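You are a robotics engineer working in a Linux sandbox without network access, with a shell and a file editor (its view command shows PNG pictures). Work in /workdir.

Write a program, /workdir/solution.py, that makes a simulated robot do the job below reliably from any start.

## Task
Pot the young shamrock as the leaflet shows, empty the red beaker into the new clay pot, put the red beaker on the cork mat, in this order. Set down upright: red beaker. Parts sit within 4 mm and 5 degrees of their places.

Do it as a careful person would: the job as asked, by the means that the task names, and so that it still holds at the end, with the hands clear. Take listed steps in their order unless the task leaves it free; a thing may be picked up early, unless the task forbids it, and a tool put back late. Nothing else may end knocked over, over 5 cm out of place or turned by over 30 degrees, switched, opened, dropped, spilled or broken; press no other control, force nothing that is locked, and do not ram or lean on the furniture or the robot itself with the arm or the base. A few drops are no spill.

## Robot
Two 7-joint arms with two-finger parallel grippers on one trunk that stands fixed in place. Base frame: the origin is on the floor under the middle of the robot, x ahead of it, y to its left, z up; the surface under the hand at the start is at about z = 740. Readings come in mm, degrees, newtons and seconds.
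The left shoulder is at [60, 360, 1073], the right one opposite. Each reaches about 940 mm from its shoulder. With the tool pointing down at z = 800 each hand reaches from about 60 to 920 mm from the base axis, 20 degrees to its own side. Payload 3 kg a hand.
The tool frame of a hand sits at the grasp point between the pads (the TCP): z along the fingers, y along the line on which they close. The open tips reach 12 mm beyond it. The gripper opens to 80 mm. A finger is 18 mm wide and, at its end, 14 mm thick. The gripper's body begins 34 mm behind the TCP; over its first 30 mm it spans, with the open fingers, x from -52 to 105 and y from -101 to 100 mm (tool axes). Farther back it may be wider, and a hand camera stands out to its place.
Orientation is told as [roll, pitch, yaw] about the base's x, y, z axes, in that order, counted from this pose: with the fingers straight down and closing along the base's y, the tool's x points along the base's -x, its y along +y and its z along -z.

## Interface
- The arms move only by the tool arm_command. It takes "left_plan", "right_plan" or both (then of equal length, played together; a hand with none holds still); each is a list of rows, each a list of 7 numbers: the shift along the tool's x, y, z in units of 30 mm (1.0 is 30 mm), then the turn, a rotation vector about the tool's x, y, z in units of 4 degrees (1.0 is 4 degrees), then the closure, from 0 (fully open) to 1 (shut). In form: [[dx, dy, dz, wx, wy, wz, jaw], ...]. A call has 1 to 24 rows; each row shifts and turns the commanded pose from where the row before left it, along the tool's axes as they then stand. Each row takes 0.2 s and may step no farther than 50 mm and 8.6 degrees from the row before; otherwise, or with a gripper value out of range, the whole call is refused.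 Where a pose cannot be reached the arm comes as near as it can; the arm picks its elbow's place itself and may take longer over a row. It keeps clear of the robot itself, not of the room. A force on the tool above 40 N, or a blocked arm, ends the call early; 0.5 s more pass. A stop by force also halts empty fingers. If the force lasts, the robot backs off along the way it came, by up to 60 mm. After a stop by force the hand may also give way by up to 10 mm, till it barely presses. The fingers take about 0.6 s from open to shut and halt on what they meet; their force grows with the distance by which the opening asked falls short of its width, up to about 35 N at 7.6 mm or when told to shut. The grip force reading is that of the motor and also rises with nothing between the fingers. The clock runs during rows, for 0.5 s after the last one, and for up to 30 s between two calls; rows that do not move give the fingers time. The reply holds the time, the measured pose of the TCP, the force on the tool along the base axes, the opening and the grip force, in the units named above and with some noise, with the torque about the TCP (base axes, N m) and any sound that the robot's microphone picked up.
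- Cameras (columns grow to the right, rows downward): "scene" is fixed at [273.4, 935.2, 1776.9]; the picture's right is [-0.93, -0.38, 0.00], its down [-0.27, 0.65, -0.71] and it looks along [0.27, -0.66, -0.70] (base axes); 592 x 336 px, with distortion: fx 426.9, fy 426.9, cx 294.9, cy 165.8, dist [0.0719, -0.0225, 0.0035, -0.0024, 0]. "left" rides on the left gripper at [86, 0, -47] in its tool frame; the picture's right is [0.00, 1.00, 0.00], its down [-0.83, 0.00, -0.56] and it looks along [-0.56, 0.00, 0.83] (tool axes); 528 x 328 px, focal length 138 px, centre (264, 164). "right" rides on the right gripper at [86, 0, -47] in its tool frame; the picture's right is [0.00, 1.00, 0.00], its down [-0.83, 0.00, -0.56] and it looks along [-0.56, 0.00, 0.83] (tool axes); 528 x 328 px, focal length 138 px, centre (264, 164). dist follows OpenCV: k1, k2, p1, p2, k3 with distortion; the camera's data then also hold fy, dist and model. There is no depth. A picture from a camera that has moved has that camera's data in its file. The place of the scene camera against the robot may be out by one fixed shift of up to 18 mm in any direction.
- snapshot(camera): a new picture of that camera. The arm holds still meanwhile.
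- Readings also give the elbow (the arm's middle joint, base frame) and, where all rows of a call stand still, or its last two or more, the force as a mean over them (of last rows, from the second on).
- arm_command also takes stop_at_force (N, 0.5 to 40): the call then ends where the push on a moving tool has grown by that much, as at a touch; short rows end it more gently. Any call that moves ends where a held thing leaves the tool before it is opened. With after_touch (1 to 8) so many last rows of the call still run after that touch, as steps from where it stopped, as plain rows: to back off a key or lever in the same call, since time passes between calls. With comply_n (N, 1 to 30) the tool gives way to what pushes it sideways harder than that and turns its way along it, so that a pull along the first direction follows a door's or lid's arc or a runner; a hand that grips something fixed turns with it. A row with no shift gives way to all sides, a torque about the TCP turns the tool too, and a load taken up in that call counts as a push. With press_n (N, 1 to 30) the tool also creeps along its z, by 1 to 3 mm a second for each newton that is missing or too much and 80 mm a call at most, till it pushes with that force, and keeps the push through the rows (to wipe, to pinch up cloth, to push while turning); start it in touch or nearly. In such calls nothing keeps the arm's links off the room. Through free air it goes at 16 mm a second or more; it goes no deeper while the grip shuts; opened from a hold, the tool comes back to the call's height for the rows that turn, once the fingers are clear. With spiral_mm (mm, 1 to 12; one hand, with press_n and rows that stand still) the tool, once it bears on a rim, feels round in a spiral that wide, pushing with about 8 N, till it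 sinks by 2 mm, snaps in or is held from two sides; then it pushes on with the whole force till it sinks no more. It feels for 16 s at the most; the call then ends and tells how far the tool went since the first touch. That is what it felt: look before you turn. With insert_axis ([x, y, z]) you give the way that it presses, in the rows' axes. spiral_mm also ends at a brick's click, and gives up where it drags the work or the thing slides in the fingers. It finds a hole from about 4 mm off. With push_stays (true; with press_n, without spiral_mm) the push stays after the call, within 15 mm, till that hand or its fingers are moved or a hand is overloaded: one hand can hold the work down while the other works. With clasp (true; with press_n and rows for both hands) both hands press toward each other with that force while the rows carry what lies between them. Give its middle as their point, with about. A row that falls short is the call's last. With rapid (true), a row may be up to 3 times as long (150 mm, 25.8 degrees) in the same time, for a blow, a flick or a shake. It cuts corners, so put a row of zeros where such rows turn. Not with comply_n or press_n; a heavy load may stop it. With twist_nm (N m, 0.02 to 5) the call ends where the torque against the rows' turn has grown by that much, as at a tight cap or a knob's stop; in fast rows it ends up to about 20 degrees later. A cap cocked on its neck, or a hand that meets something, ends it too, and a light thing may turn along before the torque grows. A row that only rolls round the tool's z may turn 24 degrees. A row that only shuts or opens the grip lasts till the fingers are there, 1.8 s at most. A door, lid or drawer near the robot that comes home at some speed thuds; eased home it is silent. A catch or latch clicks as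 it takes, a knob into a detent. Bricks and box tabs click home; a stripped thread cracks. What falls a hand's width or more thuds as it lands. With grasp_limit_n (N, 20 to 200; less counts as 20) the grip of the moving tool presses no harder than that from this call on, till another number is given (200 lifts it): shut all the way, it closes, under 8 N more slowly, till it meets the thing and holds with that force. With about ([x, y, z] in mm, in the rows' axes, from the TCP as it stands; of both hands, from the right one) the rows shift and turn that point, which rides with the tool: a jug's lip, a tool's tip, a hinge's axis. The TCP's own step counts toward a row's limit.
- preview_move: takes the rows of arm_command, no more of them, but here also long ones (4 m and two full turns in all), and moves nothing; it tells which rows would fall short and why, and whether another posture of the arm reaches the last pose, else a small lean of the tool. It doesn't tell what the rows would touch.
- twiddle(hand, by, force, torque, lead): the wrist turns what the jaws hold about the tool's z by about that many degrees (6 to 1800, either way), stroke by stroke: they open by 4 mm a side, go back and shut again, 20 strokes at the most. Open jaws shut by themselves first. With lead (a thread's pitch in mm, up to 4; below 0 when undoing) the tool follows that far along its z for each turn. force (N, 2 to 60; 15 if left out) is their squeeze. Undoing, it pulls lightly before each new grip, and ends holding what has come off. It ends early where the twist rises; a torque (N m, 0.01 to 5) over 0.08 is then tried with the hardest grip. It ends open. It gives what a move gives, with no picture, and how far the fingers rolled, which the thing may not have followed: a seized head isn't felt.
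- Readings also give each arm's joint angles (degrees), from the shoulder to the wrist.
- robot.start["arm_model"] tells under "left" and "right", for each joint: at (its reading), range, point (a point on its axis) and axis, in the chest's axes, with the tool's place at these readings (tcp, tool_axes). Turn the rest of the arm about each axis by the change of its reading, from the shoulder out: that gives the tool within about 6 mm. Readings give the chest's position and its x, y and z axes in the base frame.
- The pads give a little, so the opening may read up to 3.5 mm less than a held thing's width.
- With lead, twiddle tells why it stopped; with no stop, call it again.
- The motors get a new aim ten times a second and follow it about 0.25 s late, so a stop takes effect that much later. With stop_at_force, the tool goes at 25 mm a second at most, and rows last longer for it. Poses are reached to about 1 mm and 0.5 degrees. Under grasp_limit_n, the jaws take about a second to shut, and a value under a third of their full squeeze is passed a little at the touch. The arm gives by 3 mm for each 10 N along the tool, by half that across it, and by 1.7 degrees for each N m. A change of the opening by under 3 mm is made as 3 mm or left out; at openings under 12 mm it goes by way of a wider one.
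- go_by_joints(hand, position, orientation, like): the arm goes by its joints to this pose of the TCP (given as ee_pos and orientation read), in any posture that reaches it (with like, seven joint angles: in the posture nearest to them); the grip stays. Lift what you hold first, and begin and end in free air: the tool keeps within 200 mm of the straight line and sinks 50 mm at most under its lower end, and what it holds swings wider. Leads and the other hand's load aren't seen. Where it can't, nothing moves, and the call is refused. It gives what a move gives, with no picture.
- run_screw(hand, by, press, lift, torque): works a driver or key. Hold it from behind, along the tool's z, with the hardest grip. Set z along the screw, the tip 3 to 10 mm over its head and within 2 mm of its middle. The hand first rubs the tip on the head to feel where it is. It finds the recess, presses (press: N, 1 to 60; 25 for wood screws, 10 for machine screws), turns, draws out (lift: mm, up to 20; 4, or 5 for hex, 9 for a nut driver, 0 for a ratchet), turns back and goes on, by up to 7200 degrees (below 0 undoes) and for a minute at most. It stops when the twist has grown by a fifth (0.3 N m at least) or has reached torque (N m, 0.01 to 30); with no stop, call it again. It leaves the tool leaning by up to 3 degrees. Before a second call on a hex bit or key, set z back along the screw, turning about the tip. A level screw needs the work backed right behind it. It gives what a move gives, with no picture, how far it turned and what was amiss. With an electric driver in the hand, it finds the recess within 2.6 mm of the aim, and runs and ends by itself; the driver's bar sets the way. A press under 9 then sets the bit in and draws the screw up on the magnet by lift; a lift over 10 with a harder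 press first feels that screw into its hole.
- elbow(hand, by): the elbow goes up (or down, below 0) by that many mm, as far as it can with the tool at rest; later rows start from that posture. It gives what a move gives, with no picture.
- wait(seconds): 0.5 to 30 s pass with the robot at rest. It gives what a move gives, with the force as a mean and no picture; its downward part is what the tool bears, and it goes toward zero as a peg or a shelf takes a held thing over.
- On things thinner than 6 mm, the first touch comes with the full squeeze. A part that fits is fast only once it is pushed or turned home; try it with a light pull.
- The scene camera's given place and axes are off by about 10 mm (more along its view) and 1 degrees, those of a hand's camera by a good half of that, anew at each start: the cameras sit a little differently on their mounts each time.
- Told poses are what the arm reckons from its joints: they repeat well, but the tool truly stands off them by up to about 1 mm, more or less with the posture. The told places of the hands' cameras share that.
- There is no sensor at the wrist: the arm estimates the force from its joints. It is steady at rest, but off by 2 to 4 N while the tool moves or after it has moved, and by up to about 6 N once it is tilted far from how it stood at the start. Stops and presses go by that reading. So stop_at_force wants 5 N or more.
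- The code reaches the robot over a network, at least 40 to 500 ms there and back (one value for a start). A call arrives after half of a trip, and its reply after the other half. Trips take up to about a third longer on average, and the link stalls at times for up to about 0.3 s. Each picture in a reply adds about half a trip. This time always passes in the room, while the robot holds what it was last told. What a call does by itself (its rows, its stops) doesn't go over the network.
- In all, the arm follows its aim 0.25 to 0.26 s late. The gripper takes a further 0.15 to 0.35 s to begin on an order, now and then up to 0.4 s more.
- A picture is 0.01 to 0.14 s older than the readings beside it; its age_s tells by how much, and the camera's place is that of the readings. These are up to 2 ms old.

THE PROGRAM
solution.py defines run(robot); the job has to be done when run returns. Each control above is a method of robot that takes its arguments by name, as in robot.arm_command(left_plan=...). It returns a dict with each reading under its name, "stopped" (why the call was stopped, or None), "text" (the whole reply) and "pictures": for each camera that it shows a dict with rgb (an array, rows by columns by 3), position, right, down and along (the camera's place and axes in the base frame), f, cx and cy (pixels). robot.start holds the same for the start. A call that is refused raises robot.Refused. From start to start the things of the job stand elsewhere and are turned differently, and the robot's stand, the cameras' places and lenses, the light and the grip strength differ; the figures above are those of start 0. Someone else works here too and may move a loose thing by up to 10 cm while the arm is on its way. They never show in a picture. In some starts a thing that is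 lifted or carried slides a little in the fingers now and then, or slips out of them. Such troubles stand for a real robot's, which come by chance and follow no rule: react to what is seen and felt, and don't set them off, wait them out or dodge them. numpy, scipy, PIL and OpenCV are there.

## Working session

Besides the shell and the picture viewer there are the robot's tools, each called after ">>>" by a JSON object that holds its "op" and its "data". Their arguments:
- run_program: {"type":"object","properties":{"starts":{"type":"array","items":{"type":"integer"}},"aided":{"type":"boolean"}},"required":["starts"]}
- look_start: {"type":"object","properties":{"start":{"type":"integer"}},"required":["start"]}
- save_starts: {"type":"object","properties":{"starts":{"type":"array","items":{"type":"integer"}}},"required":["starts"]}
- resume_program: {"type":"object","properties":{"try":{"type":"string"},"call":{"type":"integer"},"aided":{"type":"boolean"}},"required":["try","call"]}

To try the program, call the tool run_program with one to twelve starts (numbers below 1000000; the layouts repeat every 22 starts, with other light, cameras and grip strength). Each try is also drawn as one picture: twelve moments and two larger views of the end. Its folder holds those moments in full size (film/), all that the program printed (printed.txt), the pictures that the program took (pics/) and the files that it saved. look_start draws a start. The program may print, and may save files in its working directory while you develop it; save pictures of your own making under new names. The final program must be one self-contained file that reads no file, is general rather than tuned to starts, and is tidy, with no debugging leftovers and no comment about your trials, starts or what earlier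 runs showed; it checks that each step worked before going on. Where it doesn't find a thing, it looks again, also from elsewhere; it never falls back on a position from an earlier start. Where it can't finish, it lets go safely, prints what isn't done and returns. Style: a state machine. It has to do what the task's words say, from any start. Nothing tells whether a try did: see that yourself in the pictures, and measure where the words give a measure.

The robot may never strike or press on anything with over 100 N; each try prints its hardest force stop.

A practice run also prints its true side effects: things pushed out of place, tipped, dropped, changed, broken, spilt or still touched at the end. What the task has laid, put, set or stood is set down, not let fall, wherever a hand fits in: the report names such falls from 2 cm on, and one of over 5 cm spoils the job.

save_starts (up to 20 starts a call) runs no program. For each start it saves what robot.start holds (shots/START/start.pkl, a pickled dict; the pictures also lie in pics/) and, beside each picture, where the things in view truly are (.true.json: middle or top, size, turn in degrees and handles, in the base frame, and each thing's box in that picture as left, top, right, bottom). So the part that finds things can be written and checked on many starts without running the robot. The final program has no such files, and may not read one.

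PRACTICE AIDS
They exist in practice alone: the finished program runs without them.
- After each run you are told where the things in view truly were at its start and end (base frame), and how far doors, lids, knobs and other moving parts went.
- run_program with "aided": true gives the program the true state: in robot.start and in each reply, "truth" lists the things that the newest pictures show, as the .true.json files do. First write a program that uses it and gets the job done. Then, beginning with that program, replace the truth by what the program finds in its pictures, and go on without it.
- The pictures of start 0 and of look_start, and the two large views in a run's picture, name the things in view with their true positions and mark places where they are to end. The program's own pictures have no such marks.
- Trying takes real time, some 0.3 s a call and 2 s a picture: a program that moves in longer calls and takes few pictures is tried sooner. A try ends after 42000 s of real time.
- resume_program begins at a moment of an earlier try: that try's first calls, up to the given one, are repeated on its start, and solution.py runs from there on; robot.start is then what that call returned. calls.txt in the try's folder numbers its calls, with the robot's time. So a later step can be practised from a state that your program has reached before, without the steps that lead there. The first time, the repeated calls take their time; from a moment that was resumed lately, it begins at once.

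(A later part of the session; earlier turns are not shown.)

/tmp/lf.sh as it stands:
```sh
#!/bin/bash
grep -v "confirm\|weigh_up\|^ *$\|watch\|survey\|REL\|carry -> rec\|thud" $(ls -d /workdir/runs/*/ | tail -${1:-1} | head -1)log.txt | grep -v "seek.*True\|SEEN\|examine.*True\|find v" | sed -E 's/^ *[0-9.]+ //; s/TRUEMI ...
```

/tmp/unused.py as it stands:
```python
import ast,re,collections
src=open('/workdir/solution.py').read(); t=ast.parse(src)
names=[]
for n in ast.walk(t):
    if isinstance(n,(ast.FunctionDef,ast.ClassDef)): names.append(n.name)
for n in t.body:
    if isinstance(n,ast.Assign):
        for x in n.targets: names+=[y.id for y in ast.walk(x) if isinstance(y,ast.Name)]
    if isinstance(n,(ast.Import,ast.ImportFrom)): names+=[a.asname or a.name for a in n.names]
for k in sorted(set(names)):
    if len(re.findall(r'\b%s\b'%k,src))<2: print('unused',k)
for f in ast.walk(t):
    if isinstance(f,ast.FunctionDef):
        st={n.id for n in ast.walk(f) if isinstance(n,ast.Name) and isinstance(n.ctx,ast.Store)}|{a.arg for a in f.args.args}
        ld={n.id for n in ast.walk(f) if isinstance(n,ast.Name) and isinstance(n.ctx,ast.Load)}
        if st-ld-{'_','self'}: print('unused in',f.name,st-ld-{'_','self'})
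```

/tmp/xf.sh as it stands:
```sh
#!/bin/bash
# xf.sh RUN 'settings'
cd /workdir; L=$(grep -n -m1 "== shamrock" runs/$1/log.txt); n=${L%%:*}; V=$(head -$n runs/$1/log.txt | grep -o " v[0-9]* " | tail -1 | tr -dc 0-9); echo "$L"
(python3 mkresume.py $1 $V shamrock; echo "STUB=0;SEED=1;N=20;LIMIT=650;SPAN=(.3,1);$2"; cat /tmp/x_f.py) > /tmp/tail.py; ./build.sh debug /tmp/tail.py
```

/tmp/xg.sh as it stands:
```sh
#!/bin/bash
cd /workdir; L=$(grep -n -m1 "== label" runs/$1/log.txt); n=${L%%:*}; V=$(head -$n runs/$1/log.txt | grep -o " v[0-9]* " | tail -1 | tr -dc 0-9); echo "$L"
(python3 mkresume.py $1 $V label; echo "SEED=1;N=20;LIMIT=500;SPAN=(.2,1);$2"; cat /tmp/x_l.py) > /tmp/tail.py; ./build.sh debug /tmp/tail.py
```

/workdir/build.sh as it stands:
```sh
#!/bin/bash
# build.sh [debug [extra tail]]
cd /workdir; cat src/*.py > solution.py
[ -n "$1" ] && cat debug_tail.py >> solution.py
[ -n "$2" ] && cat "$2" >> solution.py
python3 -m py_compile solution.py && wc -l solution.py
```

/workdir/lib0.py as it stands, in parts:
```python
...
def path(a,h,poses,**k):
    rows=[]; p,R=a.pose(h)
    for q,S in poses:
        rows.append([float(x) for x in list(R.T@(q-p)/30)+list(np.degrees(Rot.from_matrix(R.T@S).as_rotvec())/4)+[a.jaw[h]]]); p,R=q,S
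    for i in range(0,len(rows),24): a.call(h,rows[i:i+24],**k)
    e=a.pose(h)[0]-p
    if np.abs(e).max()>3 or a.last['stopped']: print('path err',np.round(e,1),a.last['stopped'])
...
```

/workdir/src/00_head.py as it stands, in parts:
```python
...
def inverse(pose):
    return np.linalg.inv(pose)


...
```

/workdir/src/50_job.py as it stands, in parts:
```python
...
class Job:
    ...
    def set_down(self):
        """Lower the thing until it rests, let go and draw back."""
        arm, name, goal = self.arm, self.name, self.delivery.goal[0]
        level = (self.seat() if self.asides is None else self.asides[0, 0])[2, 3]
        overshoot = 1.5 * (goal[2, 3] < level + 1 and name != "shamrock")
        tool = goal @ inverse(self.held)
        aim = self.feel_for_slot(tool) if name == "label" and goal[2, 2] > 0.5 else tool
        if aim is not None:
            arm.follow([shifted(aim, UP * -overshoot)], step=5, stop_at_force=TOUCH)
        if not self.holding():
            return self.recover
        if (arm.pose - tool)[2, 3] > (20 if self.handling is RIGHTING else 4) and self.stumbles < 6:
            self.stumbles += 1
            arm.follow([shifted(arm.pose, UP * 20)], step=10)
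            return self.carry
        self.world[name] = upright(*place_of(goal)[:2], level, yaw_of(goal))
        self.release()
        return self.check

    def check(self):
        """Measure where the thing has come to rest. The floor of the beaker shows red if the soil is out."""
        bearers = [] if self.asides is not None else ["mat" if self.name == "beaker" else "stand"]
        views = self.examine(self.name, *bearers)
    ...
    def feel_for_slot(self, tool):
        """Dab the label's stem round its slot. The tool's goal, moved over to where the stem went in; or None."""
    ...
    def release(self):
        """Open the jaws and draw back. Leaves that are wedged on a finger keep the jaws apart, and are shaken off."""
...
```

```bash
cd /workdir; mkdir -p tmp/bak176 && cp src/*.py tmp/bak176/; python3 - <<'E'
import sys; sys.path.insert(0,'/workdir'); from ed import *
sub('src/50_job.py','''        tool = goal @ inverse(self.held)
        aim = self.feel_for_slot(tool) if name == "label" and goal[2, 2] > 0.5 else tool
''','''        tool, lying = goal @ inverse(self.held), goal[2, 2] < 0.5
        aim = self.feel_for_slot(tool) if name == "label" and not lying else tool
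''')
sub('src/50_job.py','''        self.release()
        return self.check

    def check''','''        self.release()
        if lying:
            self.doubted.add(name)
        return self.locate if lying else self.check

    def check''')
E
/tmp/xg.sh 156_start1049 'SEED=7;LIMIT=600'; cat /tmp/x_l.py
```

```text
111:438.6 #213 choose == label: label left grip0 cost6  (0s cpu)
2118 solution.py
import random as _rd
K='label'
def HOOK(job,S):
    rng=_rd.Random(SEED); st=dict(at=None,left=N,on=False)
    for arm in job.arms:
        def mk(arm):
            cmd=arm.command
            def command(rows,**o):
                if job.name!=K or job.held is None or arm.closure!=1 or not st['left'] or _time.time()-T0_>LIMIT or job.asides is not None or not job.delivery or len(rows)<6 or not st['on']: return cmd(rows,**o)
                if st['at'] is None:
                    P=place_of(np.concatenate([[arm.pose@job.held],job.delivery.path])); L=np.linalg.norm(np.diff(P,axis=0),axis=1).sum(); st['f']=rng.uniform(*SPAN); st['at']=st['f']*L
                for i,r in enumerate(rows):
                    st['at']-=30*np.linalg.norm(r[:3])
                    if st['at']<0:
                        w=1-(arm.opening+14)/80; rows=[list(x) for x in rows[:i+2]]
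                        for x in rows[max(0,i-2):]: x[6]=w
                        cmd(rows); cmd([[0.]*6+[w]]*3); arm.slipped=True; arm.readings['stopped']='slip'; st['left']-=1; job.tries.clear(); job.alarms.clear(); st['at']=None
                        S.wait(seconds=2.); t=S.T[K]; S.log('SLIP f%.2f'%st['f'],'from z%.0f'%(arm.pose@job.held)[2,3],t['centre'],S.miss(K)); return
                return cmd(rows,**o)
            arm.command=command
        mk(arm)
    ca=job.carry
    def carry():
        job.delivery=None; st['on']=job.name==K and job.todo[0]==K and job.miss()>40; return ca()
    carry.__name__='carry'; job.carry=carry
    ch=job.choose
    def choose():
        st['on']=False; st['at']=None
        if job.todo[0]=='soil': job.todo=[]; return None
        return ch()
    choose.__name__='choose'; job.choose=choose
AFTER=False; T0_=_time.time()
```

>>> {"op": "resume_program", "data": {"try": "156_start1049", "call": 213, "aided": true}}

```text
start 1049: the program ran to its end; ended at 643 s after 121 calls; force stops 0; side effects: none; picture: runs/177_start1049/film.png
truly, at the start (base frame, mm): wooden pot stand middle [812.0, -82.0, 750.0], turned -110.0 degrees; yellow name label middle [609.0, -144.0, 769.0], turned -70.0 degrees; glazed saucer middle [604.0, 166.0, 753.0], turned 111.0 degrees; new clay pot middle [829.0, 148.0, 783.0], turned -73.0 degrees; drainage disc middle [755.0, 321.0, 746.0], turned 152.0 degrees; coir disc middle [630.0, 384.0, 747.0], turned 109.0 degrees; young shamrock middle [803.0, -316.0, 763.0], turned 89.0 degrees; red beaker middle [762.0, -401.0, 810.0], turned 75.0 degrees; cork mat top [651.0, -374.0, 745.0], turned -86.0 degrees; little label block middle [609.0, -144.0, 750.0], turned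 -70.0 degrees
truly, at the end (base frame, mm): wooden pot stand middle [786.0, -96.0, 750.0], turned -110.0 degrees; yellow name label middle [645.0, -102.0, 742.0], turned -101.0 degrees; glazed saucer middle [800.0, -103.0, 759.0], turned 106.0 degrees; new clay pot middle [802.0, -101.0, 795.0], turned -93.0 degrees; young shamrock middle [801.0, -99.0, 807.0], turned 137.0 degrees; red beaker middle [762.0, -401.0, 810.0], turned 75.0 degrees; cork mat top [651.0, -374.0, 745.0], turned -86.0 degrees; cork mat middle [651.0, -374.0, 743.0], turned -86.0 degrees
truly, parts that move: first young leaf tuft turns from -45 (shut) to 60 (open) degrees: 0 at the start, -6.2 to 0 on the way, -0.7 at the end; second young leaf tuft turns from -45 (shut) to 60 (open) degrees: 0 at the start, -18.5 to 0 on the way, -0.6 at the end; fifth young leaf tuft turns from -45 (shut) to 60 (open) degrees: 0 at the start, -28.4 to 0 on the way, -0.6 at the end; third young leaf tuft turns from -45 (shut) to 60 (open) degrees: 0 at the start, 0 to 0 on the way, 0 at the end; fourth young leaf tuft turns from -45 (shut) to 60 (open) degrees: 0 at the start, 0 to 0 on the way, -0 at the end
Stopped: no way to handle the label
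label: not done
soil: not done
beaker: not done
```

```bash
cd /workdir; /tmp/lf.sh | tail -70
```

```text
#0 choose == label: label left grip0 cost6  
#15 grasp open 55.9 -> carry
#18 SLIP f0.46 from z787 [665.0, -54.0, 753.0] (1.9,-40.6) z740 tilt89
#30 inspect v9 INSPECT label True s0.95/234 e(-1.2,0.5,0.7 y0 t91/89) 
#30 choose == label: label right grip101 cost8 ASIDE [560. 122. 742.] 
#46 grasp open 42.9 -> carry
#53 set_down -> locate goal z744 (-106.9,-191.9) z740 tilt90 
#66 inspect v21 INSPECT label True s0.90/228 e(-0.4,-0.8,0.0 y-1 t90/90) 
#66 choose == label: label left grip100 cost9 ASIDE [ 609. -145.  747.] 
#83 grasp open 54.8 -> carry
#89 DABS 1 [ 0.  -0.3] tilt 1
#90    STOP the force on the tool changed by as much as was asked; the c
#92 set_down -> check goal z747 (106.9,-63.0) z747 tilt0 
#94 choose == label: label left grip0 cost6  
#104 grasp open 55.9 -> carry
#107 SLIP f0.32 from z788 [645.0, -102.0, 742.0] (53.9,-42.9) z740 tilt90
#119 inspect v37 INSPECT label True s0.95/211 e(-0.8,0.2,0.0 y-0 t90/90) 
#121 END todo ['label', 'soil', 'soil', 'beaker'] [] sauc (1.8,-0.5) z746 tilt0 pot (-0.8,0.7) z752 tilt0 drai (0.5,0.1)
```

View /workdir/runs/177_start1049/film.png

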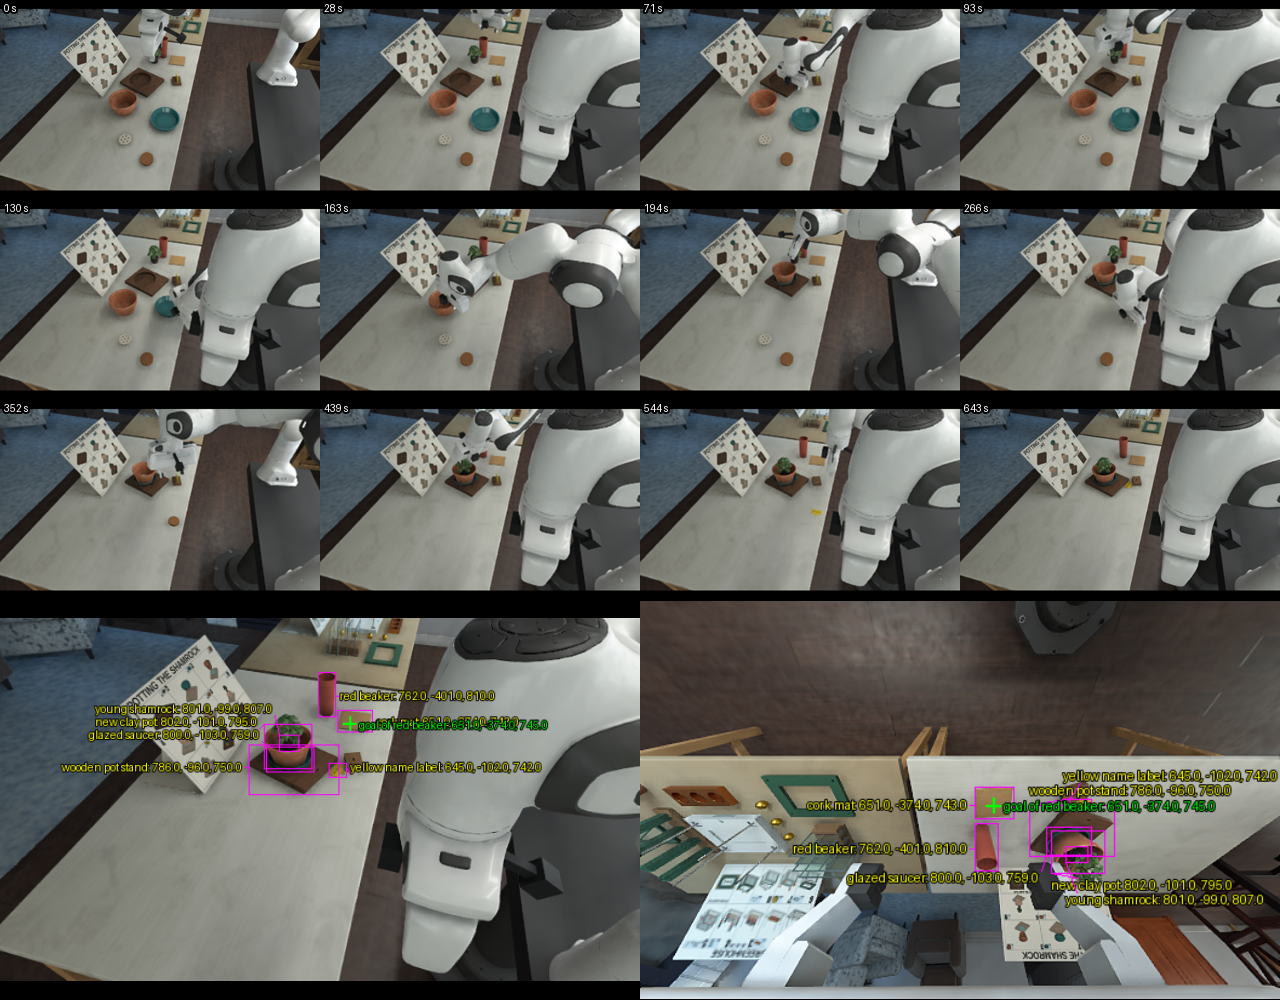

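```bash
cd /workdir; /tmp/xf.sh 156_start1051 'STUB=0;SEED=11;LIMIT=600'
```

```text
58:232.3 #118 choose == shamrock: shamrock right grip2 cost5  (0s cpu)
2139 solution.py
```

>>> {"op": "resume_program", "data": {"try": "156_start1051", "call": 118, "aided": true}}

```text
start 1051: the program ran to its end; ended at 1058 s after 515 calls; force stops 0; side effects: none; picture: runs/178_start1051/film.png
truly, at the start (base frame, mm): wooden pot stand middle [769.0, -23.0, 750.0], turned -91.0 degrees; yellow name label middle [627.0, -185.0, 769.0], turned -111.0 degrees; glazed saucer middle [648.0, 228.0, 753.0], turned -1.0 degrees; new clay pot middle [867.0, 312.0, 783.0], turned 82.0 degrees; drainage disc middle [642.0, 467.0, 746.0], turned -122.0 degrees; coir disc middle [774.0, 154.0, 747.0], turned -65.0 degrees; young shamrock middle [823.0, -156.0, 763.0], turned -2.0 degrees; red beaker middle [572.0, -20.0, 810.0], turned -14.0 degrees; cork mat top [729.0, -318.0, 745.0], turned 124.0 degrees; third young leaf tuft middle [799.0, -148.0, 838.0], turned to 0.0 degrees (shut -45.0, open 60.0); fourth young leaf tuft middle [807.0, -177.0, 836.0], turned to 0.0 degrees (shut -45.0, open 60.0); second young leaf tuft middle [824.0, -128.0, 834.0], turned to 0.0 degrees (shut -45.0, open 60.0); fifth young leaf tuft middle [838.0, -179.0, 834.0], turned to 0.0 degrees (shut -45.0, open 60.0); first young leaf tuft middle [852.0, -149.0, 830.0], turned to 0.0 degrees (shut -45.0, open 60.0); little label block middle [627.0, -185.0, 750.0], turned -111.0 degrees; cork mat middle [729.0, -318.0, 743.0], turned 124.0 degrees
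truly, at the end (base frame, mm): wooden pot stand middle [769.0, -22.0, 750.0], turned -91.0 degrees; yellow name label middle [627.0, -185.0, 769.0], turned -111.0 degrees; glazed saucer middle [784.0, -21.0, 759.0], turned -33.0 degrees; new clay pot middle [779.0, -18.0, 795.0], turned 73.0 degrees; coir disc middle [789.0, -33.0, 777.0], turned -62.0 degrees; young shamrock middle [757.0, -10.0, 804.0], turned 32.0 degrees; red beaker middle [572.0, -20.0, 810.0], turned -14.0 degrees; cork mat top [719.0, -328.0, 745.0], turned 128.0 degrees
truly, parts that move: third young leaf tuft turns from -45 (shut) to 60 (open) degrees: 0 at the start, -7.9 to 28.6 on the way, -0.2 at the end; fourth young leaf tuft turns from -45 (shut) to 60 (open) degrees: 0 at the start, -15.8 to 11.6 on the way, -1.6 at the end; second young leaf tuft turns from -45 (shut) to 60 (open) degrees: 0 at the start, -22.1 to 0.5 on the way, -4.8 at the end; fifth young leaf tuft turns from -45 (shut) to 60 (open) degrees: 0 at the start, -28.3 to 32.1 on the way, -1.7 at the end; first young leaf tuft turns from -45 (shut) to 60 (open) degrees: 0 at the start, -24.5 to 12.1 on the way, 0.7 at the end
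Stopped: too many tries at the shamrock
shamrock: not done
label: not done
soil: not done
beaker: not done
```

```bash
cd /workdir; /tmp/lf.sh | tail -60
```

```text
#239    MOVED coir disc [780.0, -34.0, 787.0] [  5.   0. -10.] yaw 2.0 tilt 0
#239    MOVED S [757.0, 4.0, 813.0] [ -3. -15.  -9.] yaw -5.0 tilt 21
#250 examine v71 S False 0.31 e(-14.7,11.8,-0.0 y138 t0/21) 
#256 inspect v74 INSPECT S True s2.06/17691 e(4.3,7.4,-4.1 y28 t24/21) 
#256 choose == S: S right grip101 cost7 ASIDE [740. 200. 740.] 
#263    STOP the force on the tool changed by as much as was asked; the 
#263    MOVED S [754.0, -11.0, 804.0] [ 3.  3. -1.] yaw -6.0 tilt 24
#263 approach -> recover 
#270 examine v80 S False 0.26 e(-15.7,13.1,-2.1 y136 t0/24) 
#276 inspect v83 INSPECT S True s2.05/18657 e(13.5,14.7,-3.9 y49 t34/24) 
#276 choose == S: S left grip101 cost4 ASIDE [740. 200. 740.] 
#288    STOP the force on the tool changed by as much as was asked; the c
#288    MOVED S [757.0, -7.0, 804.0] [-2. -4.  0.] yaw 3.0 tilt 26
#288 approach -> recover 
#295 examine v89 S False 0.21 e(-17.2,13.0,0.2 y-87 t0/26) 
#307 inspect v92 INSPECT S True s2.03/19370 e(19.5,19.6,-3.9 y51 t41/26) 
#307 choose == S: S left grip101 cost4 ASIDE [740. 200. 740.] 
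#316    STOP the force on the tool changed by as much as was asked; the c
#316 approach -> recover 
#323 examine v99 S False 0.22 e(-18.2,13.0,1.8 y-87 t0/26) 
#335 inspect v102 INSPECT S True s2.04/19335 e(18.4,21.0,-3.9 y50 t41/26) 
#335 choose == S: S left grip101 cost4 ASIDE [740. 200. 740.] 
#342    STOP the force on the tool changed by as much as was asked; the c
#342 approach -> recover 
#349 examine v108 S False 0.24 e(-16.7,13.0,1.8 y-86 t0/25) 
#358 inspect v111 INSPECT S True s2.09/18579 e(-4.2,-12.7,-4.1 y-24 t34/25) 
#358 choose == S: S left grip101 cost4 ASIDE [740. 200. 740.] 
#366    MOVED S [756.0, -10.0, 804.0] [ 2.  4. -1.] yaw -3.0 tilt 22
#368    STOP the force on the tool changed by as much as was asked; the c
#368 approach -> recover 
#375 examine v117 S False 0.31 e(-13.9,11.7,0.8 y137 t0/21) 
#384 inspect v120 INSPECT S True s2.09/18877 e(15.8,11.4,-2.9 y44 t34/21) 
#384 choose == S: S left grip101 cost4 ASIDE [740. 200. 740.] 
#391    STOP the force on the tool changed by as much as was asked; the c
#391 approach -> recover 
#398 examine v126 S False 0.29 e(-15.3,13.1,1.2 y-85 t0/24) 
#410 inspect v129 INSPECT S True s2.02/20026 e(23.0,12.5,-2.4 y46 t42/24) 
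#410 choose == S: S left grip101 cost4 ASIDE [740. 200. 740.] 
#417    STOP the force on the tool changed by as much as was asked; the c
#417 approach -> recover 
#424 examine v135 S False 0.26 e(-15.1,14.3,3.5 y-86 t0/25) 
#436 inspect v138 INSPECT S True s2.01/20424 e(-8.6,-22.6,-2.9 y-28 t41/25) 
#436 choose == S: S left grip103 cost5 ASIDE [740. 200. 740.] 
#443    STOP the force on the tool changed by as much as was asked; the c
#443 approach -> recover 
#450 examine v144 S False 0.22 e(-13.5,14.5,2.8 y134 t0/24) 
#459 inspect v147 INSPECT S True s2.09/18450 e(-4.7,-13.2,-2.3 y-17 t36/24) 
#459 choose == S: S left grip101 cost5 ASIDE [740. 200. 740.] 
#469    STOP the force on the tool changed by as much as was asked; the c
#469 approach -> recover 
#476 examine v153 S False 0.31 e(-12.1,14.2,2.0 y136 t0/23) 
#485 inspect v156 INSPECT S True s2.04/18876 e(14.0,11.8,-3.8 y49 t32/23) 
#485 choose == S: S left grip101 cost4 ASIDE [740. 200. 740.] 
#494    STOP the force on the tool changed by as much as was asked; the c
#494    MOVED S [762.0, -3.0, 803.0] [-2. -4.  1.] yaw 3.0 tilt 26
#494 approach -> recover 
#495    MOVED S [760.0, -7.0, 804.0] [-3. -3.  0.] yaw -3.0 tilt 26
#504 examine v163 S False 0.26 e(-12.9,16.0,-1.3 y-85 t0/26) 
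#513 inspect v166 INSPECT S True s2.09/17563 e(-0.6,3.8,-4.4 y4 t23/26) 
#515 END todo ['S', 'label', 'soil', 'soil', 'beaker'] [] sauc (-1.3,-1.0) z746 tilt0 pot (-4.2,-6.1) z752 tilt0 drai (5
```

```bash
cd /workdir; /tmp/lf.sh | head -75
```

```text
#0 choose == S: S right grip2 cost5  
#12 grasp open 34.6 -> carry
#15 SLIP f0.62 from z865 went 148 [757.0, -214.0, 763.0] (191.2,-24.7) z740 tilt0
#31 choose == S: S right grip0 cost3  
#46 grasp open 34.9 -> carry
#49 SLIP f0.69 from z866 went 194 [774.0, -267.0, 768.0] (243.9,-6.7) z725 tilt76
#58    MOVED mat [729.0, -318.0, 743.0] [-8. -9.  0.] yaw 3.0 tilt 0
#65 inspect v19 INSPECT S True s0.92/12629 e(-1.8,0.1,-6.1 y-16 t75/76) 
#65 choose == S: S right grip107 cost9 ASIDE [ 820. -200.  740.] 
#82 grasp open 68.7 -> carry
#89    MOVED S [618.0, 182.0, 778.0] [14. 37. -7.] yaw 36.0 tilt 30
#90    MOVED S [632.0, 219.0, 771.0] [-26. -22.  -3.] yaw 7.0 tilt 79
#92 set_down -> check goal z740 (-217.1,-182.8) z727 tilt79 
#97 examine v27 S False 0.00 e(-5.5,-52.5,-5.0 y-79 t0/79) 
#110 inspect v32 INSPECT S True s1.14/13935 e(-0.0,0.5,2.7 y172 t76/79) 
#110 choose == S: S left grip102 cost5 ASIDE [620. 240. 740.] 
#126 grasp open 61.3 -> carry
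#132    MOVED S [615.0, 243.0, 768.0] [-15.  -1.  -2.] yaw -21.0 tilt 7
#133    MOVED S [600.0, 242.0, 766.0] [ 3.  3. -3.] yaw -4.0 tilt 0
#135 set_down -> check goal z740 (-265.1,-186.7) z740 tilt0 
#147 choose == S: S left grip0 cost5  
#159 grasp open 34.8 -> carry
#164    MOVED coir disc [784.0, -24.0, 777.0] [-2. -6.  0.] yaw -2.0 tilt 0
#166 SLIP f0.95 from z855 went 27 [761.0, -8.0, 807.0] (-14.9,-24.3) z778 tilt9
#166 set_down -> recover goal z784 (-14.9,-24.3) z778 tilt9 
#190 inspect v54 INSPECT S True s2.10/19671 e(1.7,2.4,-3.3 y-15 t12/9) 
#190 choose == S: S right grip131 cost8 ASIDE [740. 200. 740.] 
#202    STOP the force on the tool changed by as much as was asked; the 
#202    MOVED S [761.0, -8.0, 807.0] [ 5.  5. -1.] yaw -8.0 tilt 15
#202 approach -> recover 
#212 examine v60 S False 0.30 e(-5.6,12.5,-1.9 y143 t0/15) 
#221 inspect v63 INSPECT S True s2.03/18096 e(-0.8,5.9,-2.4 y-6 t11/15) 
#221 choose == S: S right grip131 cost8 ASIDE [740. 200. 740.] 
#233    MOVED drainage disc [785.0, -25.0, 765.0] [ 7. -7.  0.] yaw 1.0 tilt 0
#233    MOVED coir disc [783.0, -31.0, 777.0] [ 7. -7.  0.] yaw 1.0 tilt 0
#233    MOVED S [766.0, -3.0, 806.0] [ 5. -3. -2.] yaw -1.0 tilt 28
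#236    MOVED pot [784.0, -22.0, 795.0] [-7.  6.  0.] yaw 5.0 tilt 0
#236    MOVED drainage disc [792.0, -32.0, 765.0] [-5.  7.  0.] yaw 5.0 tilt 0
#236    MOVED coir disc [791.0, -39.0, 777.0] [-5.  7.  0.] yaw 5.0 tilt 0
#236 grasp open 19.8 -> recover
#237    MOVED S [765.0, 3.0, 804.0] [ 3.  0. 10.] yaw -10.0 tilt 35
#238    MOVED pot [777.0, -16.0, 795.0] [-8. -1.  7.] yaw -1.0 tilt 10
#238    MOVED drainage disc [787.0, -25.0, 765.0] [-4. -3.  9.] yaw -1.0 tilt 10
#238    MOVED coir disc [786.0, -32.0, 777.0] [-6. -2. 10.] yaw -2.0 tilt 10
#238    MOVED S [768.0, 3.0, 814.0] [-11.   1.  -1.] yaw 8.0 tilt 35
#239    MOVED pot [769.0, -17.0, 802.0] [ 8. -1. -7.] yaw 1.0 tilt 0
#239    MOVED drainage disc [783.0, -28.0, 774.0] [ 3.  0. -9.] yaw 1.0 tilt 0
#239    MOVED coir disc [780.0, -34.0, 787.0] [  5.   0. -10.] yaw 2.0 tilt 0
#239    MOVED S [757.0, 4.0, 813.0] [ -3. -15.  -9.] yaw -5.0 tilt 21
#250 examine v71 S False 0.31 e(-14.7,11.8,-0.0 y138 t0/21) 
#256 inspect v74 INSPECT S True s2.06/17691 e(4.3,7.4,-4.1 y28 t24/21) 
#256 choose == S: S right grip101 cost7 ASIDE [740. 200. 740.] 
#263    STOP the force on the tool changed by as much as was asked; the 
#263    MOVED S [754.0, -11.0, 804.0] [ 3.  3. -1.] yaw -6.0 tilt 24
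#263 approach -> recover 
#270 examine v80 S False 0.26 e(-15.7,13.1,-2.1 y136 t0/24) 
#276 inspect v83 INSPECT S True s2.05/18657 e(13.5,14.7,-3.9 y49 t34/24) 
#276 choose == S: S left grip101 cost4 ASIDE [740. 200. 740.] 
#288    STOP the force on the tool changed by as much as was asked; the c
#288    MOVED S [757.0, -7.0, 804.0] [-2. -4.  0.] yaw 3.0 tilt 26
#288 approach -> recover 
#295 examine v89 S False 0.21 e(-17.2,13.0,0.2 y-87 t0/26) 
#307 inspect v92 INSPECT S True s2.03/19370 e(19.5,19.6,-3.9 y51 t41/26) 
#307 choose == S: S left grip101 cost4 ASIDE [740. 200. 740.] 
#316    STOP the force on the tool changed by as much as was asked; the c
#316 approach -> recover 
#323 examine v99 S False 0.22 e(-18.2,13.0,1.8 y-87 t0/26) 
#335 inspect v102 INSPECT S True s2.04/19335 e(18.4,21.0,-3.9 y50 t41/26) 
#335 choose == S: S left grip101 cost4 ASIDE [740. 200. 740.] 
#342    STOP the force on the tool changed by as much as was asked; the c
#342 approach -> recover 
#349 examine v108 S False 0.24 e(-16.7,13.0,1.8 y-86 t0/25) 
#358 inspect v111 INSPECT S True s2.09/18579 e(-4.2,-12.7,-4.1 y-24 t34/25) 
#358 choose == S: S left grip101 cost4 ASIDE [740. 200. 740.] 
#366    MOVED S [756.0, -10.0, 804.0] [ 2.  4. -1.] yaw -3.0 tilt 22
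```

```bash
cd /workdir; ./build.sh; awk 'length>120' solution.py; python3 /tmp/unused.py; mkdir -p tmp/bak179; cp src/*.py tmp/bak179/; cp solution.py tmp/clean_179.py; grep -n "truth\|open(\|import " solution.py
```

```text
1949 solution.py
unused in search {'score'}
10:from collections import Counter, namedtuple
11:from functools import partial
12:from itertools import product
14:import cv2
15:import numpy as np
16:from scipy.ndimage import map_coordinates, maximum_filter1d
17:from scipy.spatial.transform import Rotation
```

>>> {"op": "run_program", "data": {"starts": [1064,1065,1066,1067,1068,1069]}}

```text
start 1064: the program ran to its end; ended at 688 s after 318 calls; force stops 0; side effects: none; picture: runs/179_start1064/film.png
truly, at the start (base frame, mm): wooden pot stand middle [644.0, -73.0, 750.0], turned -92.0 degrees; yellow name label middle [609.0, -264.0, 769.0], turned -98.0 degrees; glazed saucer middle [855.0, 298.0, 753.0], turned -52.0 degrees; new clay pot middle [633.0, 181.0, 783.0], turned 176.0 degrees; drainage disc middle [805.0, 76.0, 746.0], turned 131.0 degrees; coir disc middle [857.0, -25.0, 747.0], turned -115.0 degrees; young shamrock middle [901.0, -130.0, 763.0], turned -116.0 degrees; red beaker middle [705.0, -257.0, 810.0], turned -72.0 degrees; cork mat top [732.0, -480.0, 745.0], turned -73.0 degrees; little label block middle [609.0, -264.0, 750.0], turned -98.0 degrees; cork mat middle [732.0, -480.0, 743.0], turned -73.0 degrees
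truly, at the end (base frame, mm): wooden pot stand middle [644.0, -73.0, 750.0], turned -92.0 degrees; yellow name label middle [556.0, -70.0, 769.0], turned -92.0 degrees; glazed saucer middle [659.0, -74.0, 759.0], turned -110.0 degrees; new clay pot middle [659.0, -74.0, 795.0], turned -170.0 degrees; young shamrock middle [659.0, -74.0, 807.0], turned -58.0 degrees; red beaker middle [732.0, -481.0, 816.0], turned 141.0 degrees; cork mat top [732.0, -480.0, 745.0], turned -73.0 degrees
truly, parts that move: fourth young leaf tuft turns from -45 (shut) to 60 (open) degrees: 0 at the start, -28.1 to 0 on the way, -0.3 at the end; fifth young leaf tuft turns from -45 (shut) to 60 (open) degrees: 0 at the start, -28.5 to 0 on the way, -0.6 at the end; third young leaf tuft turns from -45 (shut) to 60 (open) degrees: 0 at the start, 0 to 0.7 on the way, 0.4 at the end; first young leaf tuft turns from -45 (shut) to 60 (open) degrees: 0 at the start, -20 to 0 on the way, -0.6 at the end; second young leaf tuft turns from -45 (shut) to 60 (open) degrees: 0 at the start, -17.8 to 0.1 on the way, -0.6 at the end

start 1065: the program ran to its end; ended at 768 s after 338 calls; force stops 0; side effects: none; picture: runs/179_start1065/film.png
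truly, at the start (base frame, mm): wooden pot stand middle [608.0, 9.0, 750.0], turned -2.0 degrees; yellow name label middle [612.0, -154.0, 769.0], turned -101.0 degrees; glazed saucer middle [620.0, 215.0, 753.0], turned -87.0 degrees; new clay pot middle [828.0, 218.0, 783.0], turned -86.0 degrees; drainage disc middle [716.0, 345.0, 746.0], turned -166.0 degrees; coir disc middle [884.0, 352.0, 747.0], turned 17.0 degrees; young shamrock middle [746.0, 82.0, 763.0], turned -90.0 degrees; red beaker middle [750.0, -309.0, 810.0], turned -45.0 degrees; cork mat top [611.0, -377.0, 745.0], turned -118.0 degrees; cork mat middle [611.0, -377.0, 743.0], turned -118.0 degrees; little label block middle [612.0, -154.0, 750.0], turned -101.0 degrees; fourth young leaf tuft middle [725.0, 98.0, 836.0], turned to 0.0 degrees (shut -45.0, open 60.0)
truly, at the end (base frame, mm): wooden pot stand middle [608.0, 9.0, 750.0], turned -2.0 degrees; yellow name label middle [604.0, -77.0, 769.0], turned -2.0 degrees; glazed saucer middle [609.0, 25.0, 759.0], turned -91.0 degrees; new clay pot middle [608.0, 26.0, 795.0], turned -134.0 degrees; coir disc middle [608.0, 25.0, 777.0], turned 63.0 degrees; young shamrock middle [607.0, 25.0, 807.0], turned -35.0 degrees; red beaker middle [611.0, -377.0, 816.0], turned 152.0 degrees; cork mat top [611.0, -377.0, 745.0], turned -118.0 degrees; cork mat middle [611.0, -377.0, 743.0], turned -118.0 degrees
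truly, parts that move: fourth young leaf tuft turns from -45 (shut) to 60 (open) degrees: 0 at the start, -0.1 to 0 on the way, -0.1 at the end; third young leaf tuft turns from -45 (shut) to 60 (open) degrees: 0 at the start, 0 to 0 on the way, -0 at the end; fifth young leaf tuft turns from -45 (shut) to 60 (open) degrees: 0 at the start, -31 to 0 on the way, -0.3 at the end; second young leaf tuft turns from -45 (shut) to 60 (open) degrees: 0 at the start, -17.8 to 0 on the way, -0.6 at the end; first young leaf tuft turns from -45 (shut) to 60 (open) degrees: 0 at the start, -1.6 to 0 on the way, -0.6 at the end

start 1066: the program ran to its end; ended at 631 s after 359 calls; force stops 0; side effects: none; picture: runs/179_start1066/film.png
truly, at the start (base frame, mm): wooden pot stand middle [811.0, -80.0, 750.0], turned -161.0 degrees; yellow name label middle [648.0, -86.0, 769.0], turned -95.0 degrees; glazed saucer middle [614.0, 257.0, 753.0], turned -95.0 degrees; new clay pot middle [815.0, 277.0, 783.0], turned 168.0 degrees; drainage disc middle [599.0, 392.0, 746.0], turned 75.0 degrees; coir disc middle [842.0, 442.0, 747.0], turned 24.0 degrees; young shamrock middle [781.0, -320.0, 763.0], turned 138.0 degrees; red beaker middle [557.0, -79.0, 810.0], turned -76.0 degrees; cork mat top [616.0, -222.0, 745.0], turned -95.0 degrees; first young leaf tuft middle [755.0, -307.0, 830.0], turned to 0.0 degrees (shut -45.0, open 60.0); second young leaf tuft middle [763.0, -341.0, 834.0], turned to 0.0 degrees (shut -45.0, open 60.0); fifth young leaf tuft middle [785.0, -293.0, 834.0], turned to 0.0 degrees (shut -45.0, open 60.0); third young leaf tuft middle [795.0, -342.0, 838.0], turned to 0.0 degrees (shut -45.0, open 60.0); cork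 mat middle [616.0, -222.0, 743.0], turned -95.0 degrees; fourth young leaf tuft middle [807.0, -315.0, 836.0], turned to 0.0 degrees (shut -45.0, open 60.0); little label block middle [648.0, -86.0, 750.0], turned -95.0 degrees
truly, at the end (base frame, mm): wooden pot stand middle [811.0, -80.0, 750.0], turned -161.0 degrees; yellow name label middle [648.0, -86.0, 769.0], turned -95.0 degrees; glazed saucer middle [817.0, -97.0, 759.0], turned -137.0 degrees; new clay pot middle [816.0, -96.0, 795.0], turned 67.0 degrees; coir disc middle [821.0, -95.0, 777.0], turned 88.0 degrees; young shamrock middle [790.0, -101.0, 806.0], turned 128.0 degrees; red beaker middle [557.0, -79.0, 810.0], turned -76.0 degrees; cork mat top [616.0, -222.0, 745.0], turned -95.0 degrees
truly, parts that move: first young leaf tuft turns from -45 (shut) to 60 (open) degrees: 0 at the start, -5.3 to 0.4 on the way, -4.9 at the end; second young leaf tuft turns from -45 (shut) to 60 (open) degrees: 0 at the start, -17 to 0.5 on the way, 0.5 at the end; fifth young leaf tuft turns from -45 (shut) to 60 (open) degrees: 0 at the start, -30.8 to 4.9 on the way, -1.1 at the end; third young leaf tuft turns from -45 (shut) to 60 (open) degrees: 0 at the start, -0.4 to 13.7 on the way, 0.5 at the end; fourth young leaf tuft turns from -45 (shut) to 60 (open) degrees: 0 at the start, -2.1 to 0 on the way, -1.1 at the end
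Stopped: no way to handle the shamrock
shamrock: not done
label: not done
soil: not done
beaker: not done

start 1067: the program ran to its end; ended at 883 s after 457 calls; force stops 0; side effects: none; picture: runs/179_start1067/film.png
truly, at the start (base frame, mm): wooden pot stand middle [816.0, -64.0, 750.0], turned -80.0 degrees; yellow name label middle [618.0, -166.0, 769.0], turned -115.0 degrees; glazed saucer middle [624.0, 146.0, 753.0], turned -173.0 degrees; new clay pot middle [834.0, 158.0, 783.0], turned -66.0 degrees; drainage disc middle [648.0, 360.0, 746.0], turned -155.0 degrees; coir disc middle [553.0, 382.0, 747.0], turned 111.0 degrees; young shamrock middle [774.0, -291.0, 763.0], turned 130.0 degrees; red beaker middle [779.0, -395.0, 810.0], turned 159.0 degrees; cork mat top [638.0, -369.0, 745.0], turned -94.0 degrees; second young leaf tuft middle [753.0, -309.0, 834.0], turned to 0.0 degrees (shut -45.0, open 60.0); little label block middle [618.0, -166.0, 750.0], turned -115.0 degrees; first young leaf tuft middle [750.0, -275.0, 830.0], turned to 0.0 degrees (shut -45.0, open 60.0)
truly, at the end (base frame, mm): wooden pot stand middle [789.0, -80.0, 750.0], turned -81.0 degrees; yellow name label middle [703.0, -94.0, 769.0], turned -81.0 degrees; glazed saucer middle [806.0, -77.0, 759.0], turned 179.0 degrees; new clay pot middle [805.0, -78.0, 795.0], turned -85.0 degrees; young shamrock middle [806.0, -77.0, 807.0], turned 157.0 degrees; red beaker middle [639.0, -370.0, 816.0], turned 122.0 degrees; cork mat top [638.0, -369.0, 745.0], turned -94.0 degrees; cork mat middle [638.0, -369.0, 743.0], turned -94.0 degrees
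truly, parts that move: second young leaf tuft turns from -45 (shut) to 60 (open) degrees: 0 at the start, -18.1 to 0 on the way, -0.4 at the end; first young leaf tuft turns from -45 (shut) to 60 (open) degrees: 0 at the start, -1.4 to 0 on the way, -0.6 at the end; fifth young leaf tuft turns from -45 (shut) to 60 (open) degrees: 0 at the start, -33.4 to 0 on the way, -0.4 at the end; fourth young leaf tuft turns from -45 (shut) to 60 (open) degrees: 0 at the start, -0.7 to 0 on the way, -0.7 at the end; third young leaf tuft turns from -45 (shut) to 60 (open) degrees: 0 at the start, 0 to 0 on the way, 0 at the end

start 1068: the program ran to its end; ended at 794 s after 375 calls; force stops 0; side effects: none; picture: runs/179_start1068/film.png
truly, at the start (base frame, mm): wooden pot stand middle [731.0, 28.0, 750.0], turned 70.0 degrees; yellow name label middle [681.0, -157.0, 769.0], turned -85.0 degrees; glazed saucer middle [685.0, 309.0, 753.0], turned -176.0 degrees; new clay pot middle [851.0, 290.0, 783.0], turned 89.0 degrees; drainage disc middle [594.0, 445.0, 746.0], turned -104.0 degrees; coir disc middle [731.0, 514.0, 747.0], turned -168.0 degrees; young shamrock middle [795.0, -197.0, 763.0], turned -58.0 degrees; red beaker middle [770.0, -323.0, 810.0], turned 75.0 degrees; cork mat top [619.0, -321.0, 745.0], turned 61.0 degrees; fifth young leaf tuft middle [784.0, -222.0, 834.0], turned to 0.0 degrees (shut -45.0, open 60.0); fourth young leaf tuft middle [768.0, -194.0, 836.0], turned to 0.0 degrees (shut -45.0, open 60.0); third young leaf tuft middle [788.0, -172.0, 838.0], turned to 0.0 degrees (shut -45.0, open 60.0); first young leaf tuft middle [817.0, -216.0, 830.0], turned to 0.0 degrees (shut -45.0, open 60.0); second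 young leaf tuft middle [818.0, -182.0, 834.0], turned to 0.0 degrees (shut -45.0, open 60.0)
truly, at the end (base frame, mm): wooden pot stand middle [686.0, 27.0, 750.0], turned 57.0 degrees; yellow name label middle [759.0, -22.0, 769.0], turned 57.0 degrees; glazed saucer middle [673.0, 34.0, 759.0], turned 152.0 degrees; new clay pot middle [672.0, 35.0, 795.0], turned 38.0 degrees; coir disc middle [672.0, 35.0, 777.0], turned 104.0 degrees; young shamrock middle [674.0, 36.0, 807.0], turned -3.0 degrees; red beaker middle [619.0, -323.0, 816.0], turned 29.0 degrees; cork mat top [619.0, -321.0, 745.0], turned 61.0 degrees
truly, parts that move: fifth young leaf tuft turns from -45 (shut) to 60 (open) degrees: 0 at the start, 0 to 0 on the way, 0 at the end; fourth young leaf tuft turns from -45 (shut) to 60 (open) degrees: 0 at the start, -12 to 0 on the way, -0.6 at the end; third young leaf tuft turns from -45 (shut) to 60 (open) degrees: 0 at the start, -0.3 to 0 on the way, -0.2 at the end; first young leaf tuft turns from -45 (shut) to 60 (open) degrees: 0 at the start, 0 to 0 on the way, -0 at the end; second young leaf tuft turns from -45 (shut) to 60 (open) degrees: 0 at the start, -21.1 to 0 on the way, -0.7 at the end

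start 1069: the program ran to its end; ended at 755 s after 373 calls; force stops 0; side effects: none; picture: runs/179_start1069/film.png
truly, at the start (base frame, mm): wooden pot stand middle [805.0, -172.0, 750.0], turned -81.0 degrees; yellow name label middle [606.0, -288.0, 769.0], turned -100.0 degrees; glazed saucer middle [623.0, 104.0, 753.0], turned -31.0 degrees; new clay pot middle [827.0, 35.0, 783.0], turned -6.0 degrees; drainage disc middle [653.0, 277.0, 746.0], turned 17.0 degrees; coir disc middle [869.0, 288.0, 747.0], turned 35.0 degrees; young shamrock middle [762.0, -368.0, 763.0], turned -156.0 degrees; red beaker middle [850.0, -505.0, 810.0], turned 160.0 degrees; cork mat top [710.0, -528.0, 745.0], turned -115.0 degrees; fifth young leaf tuft middle [739.0, -353.0, 834.0], turned to 0.0 degrees (shut -45.0, open 60.0); first young leaf tuft middle [739.0, -386.0, 830.0], turned to 0.0 degrees (shut -45.0, open 60.0); fourth young leaf tuft middle [768.0, -342.0, 836.0], turned to 0.0 degrees (shut -45.0, open 60.0); second young leaf tuft middle [773.0, -393.0, 834.0], turned to 0.0 degrees (shut -45.0, open 60.0); little label block middle [606.0, -288.0, 750.0], turned -100.0 degrees; third young leaf tuft middle [787.0, -364.0, 838.0], turned to 0.0 degrees (shut -45.0, open 60.0); cork mat middle [710.0, -528.0, 743.0], turned -115.0 degrees
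truly, at the end (base frame, mm): wooden pot stand middle [805.0, -172.0, 750.0], turned -81.0 degrees; yellow name label middle [719.0, -185.0, 769.0], turned -81.0 degrees; glazed saucer middle [822.0, -171.0, 759.0], turned -51.0 degrees; new clay pot middle [822.0, -170.0, 795.0], turned -29.0 degrees; coir disc middle [821.0, -169.0, 777.0], turned -44.0 degrees; young shamrock middle [822.0, -171.0, 807.0], turned -128.0 degrees; red beaker middle [708.0, -529.0, 816.0], turned 142.0 degrees; cork mat top [710.0, -528.0, 745.0], turned -115.0 degrees
truly, parts that move: fifth young leaf tuft turns from -45 (shut) to 60 (open) degrees: 0 at the start, -34.1 to 0 on the way, -0.5 at the end; first young leaf tuft turns from -45 (shut) to 60 (open) degrees: 0 at the start, -0.8 to 0 on the way, -0.5 at the end; fourth young leaf tuft turns from -45 (shut) to 60 (open) degrees: 0 at the start, 0 to 0 on the way, 0 at the end; second young leaf tuft turns from -45 (shut) to 60 (open) degrees: 0 at the start, -17.5 to 0 on the way, -0.6 at the end; third young leaf tuft turns from -45 (shut) to 60 (open) degrees: 0 at the start, 0 to 0.1 on the way, 0.1 at the end
```

```bash
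cd /workdir; cat runs/179_start1066/printed.txt; wc -l runs/179_start1066/calls.txt; head -5 runs/179_start1066/calls.txt; grep -n -i "left the tool\|stop" runs/179_start1066/calls.txt | cut -c1-200 | head -40; ls runs/179_start1066/pics | wc -l; cat /tmp/sheet.py; cat /tmp/so2.py
```

```text
Stopped: no way to handle the shamrock
shamrock: not done
label: not done
soil: not done
beaker: not done
359 runs/179_start1066/calls.txt
1 1.0 s arm_command
2 3.3 s go_by_joints
3 5.5 s arm_command
4 5.5 s snapshot
5 8.6 s arm_command
230
import sys,glob
from PIL import Image, ImageDraw
import numpy as np
cols=4; sc=.75; ims=[]
for a in sys.argv[1:]:
    if a.startswith('cols='): cols=int(a[5:])
    elif a.startswith('s='): sc=float(a[2:])
    elif '_start' in a: run=a
    else:
        F=sorted(glob.glob('/workdir/runs/%s/pics/*.png'%run))
        f=F[int(a)] if a[0]=='-' else [f for f in F if f.split('/')[-1].startswith('%03d'%int(a))][0]
        im=Image.open(f).convert('RGB').rotate(180); im=Image.fromarray((255*(np.array(im)/255)**.7).astype(np.uint8)).resize((int(528*sc),int(328*sc)),Image.LANCZOS)
        ImageDraw.Draw(im).text((3,3),run[-4:]+' '+f.split('/')[-1][:5],fill=(0,0,255)); ims.append(im)
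w,h=ims[0].size; W=Image.new('RGB',(cols*w,h*((len(ims)+cols-1)//cols)))
for k,im in enumerate(ims): W.paste(im,(k%cols*w,k//cols*h))
W.save('/workdir/tmp/a.png')
import re,glob,collections
N=collections.Counter(); S=collections.defaultdict(list)
for f in sorted(glob.glob('runs/*/log.txt')):
    r=f.split('/')[1]
    if int(r[:3])<105 or int(r[:3]) in (126,127,128,129): continue
    cur=None; g=''
    for l in open(f):
        m=re.search(r'choose == .*?: (.*) (left|right) grip(\d+)',l)
        if m: cur=(m[1][:4],int(m[3]) if m[1] in('shamrock',) else -1); g=''
        m=re.search(r'grasp open (\S+) -> (\w+) intool (.*)',l)
        if m and cur: N[cur]+=1; g=m[1]+m[3].strip()
        if 'left the tool' in l and cur: S[cur].append(r.replace('_start','/')+(' '+g if cur[0]=='sham' else ''))
for k in sorted(N): print(k,N[k],len(S[k]),'; '.join(S[k]))
```

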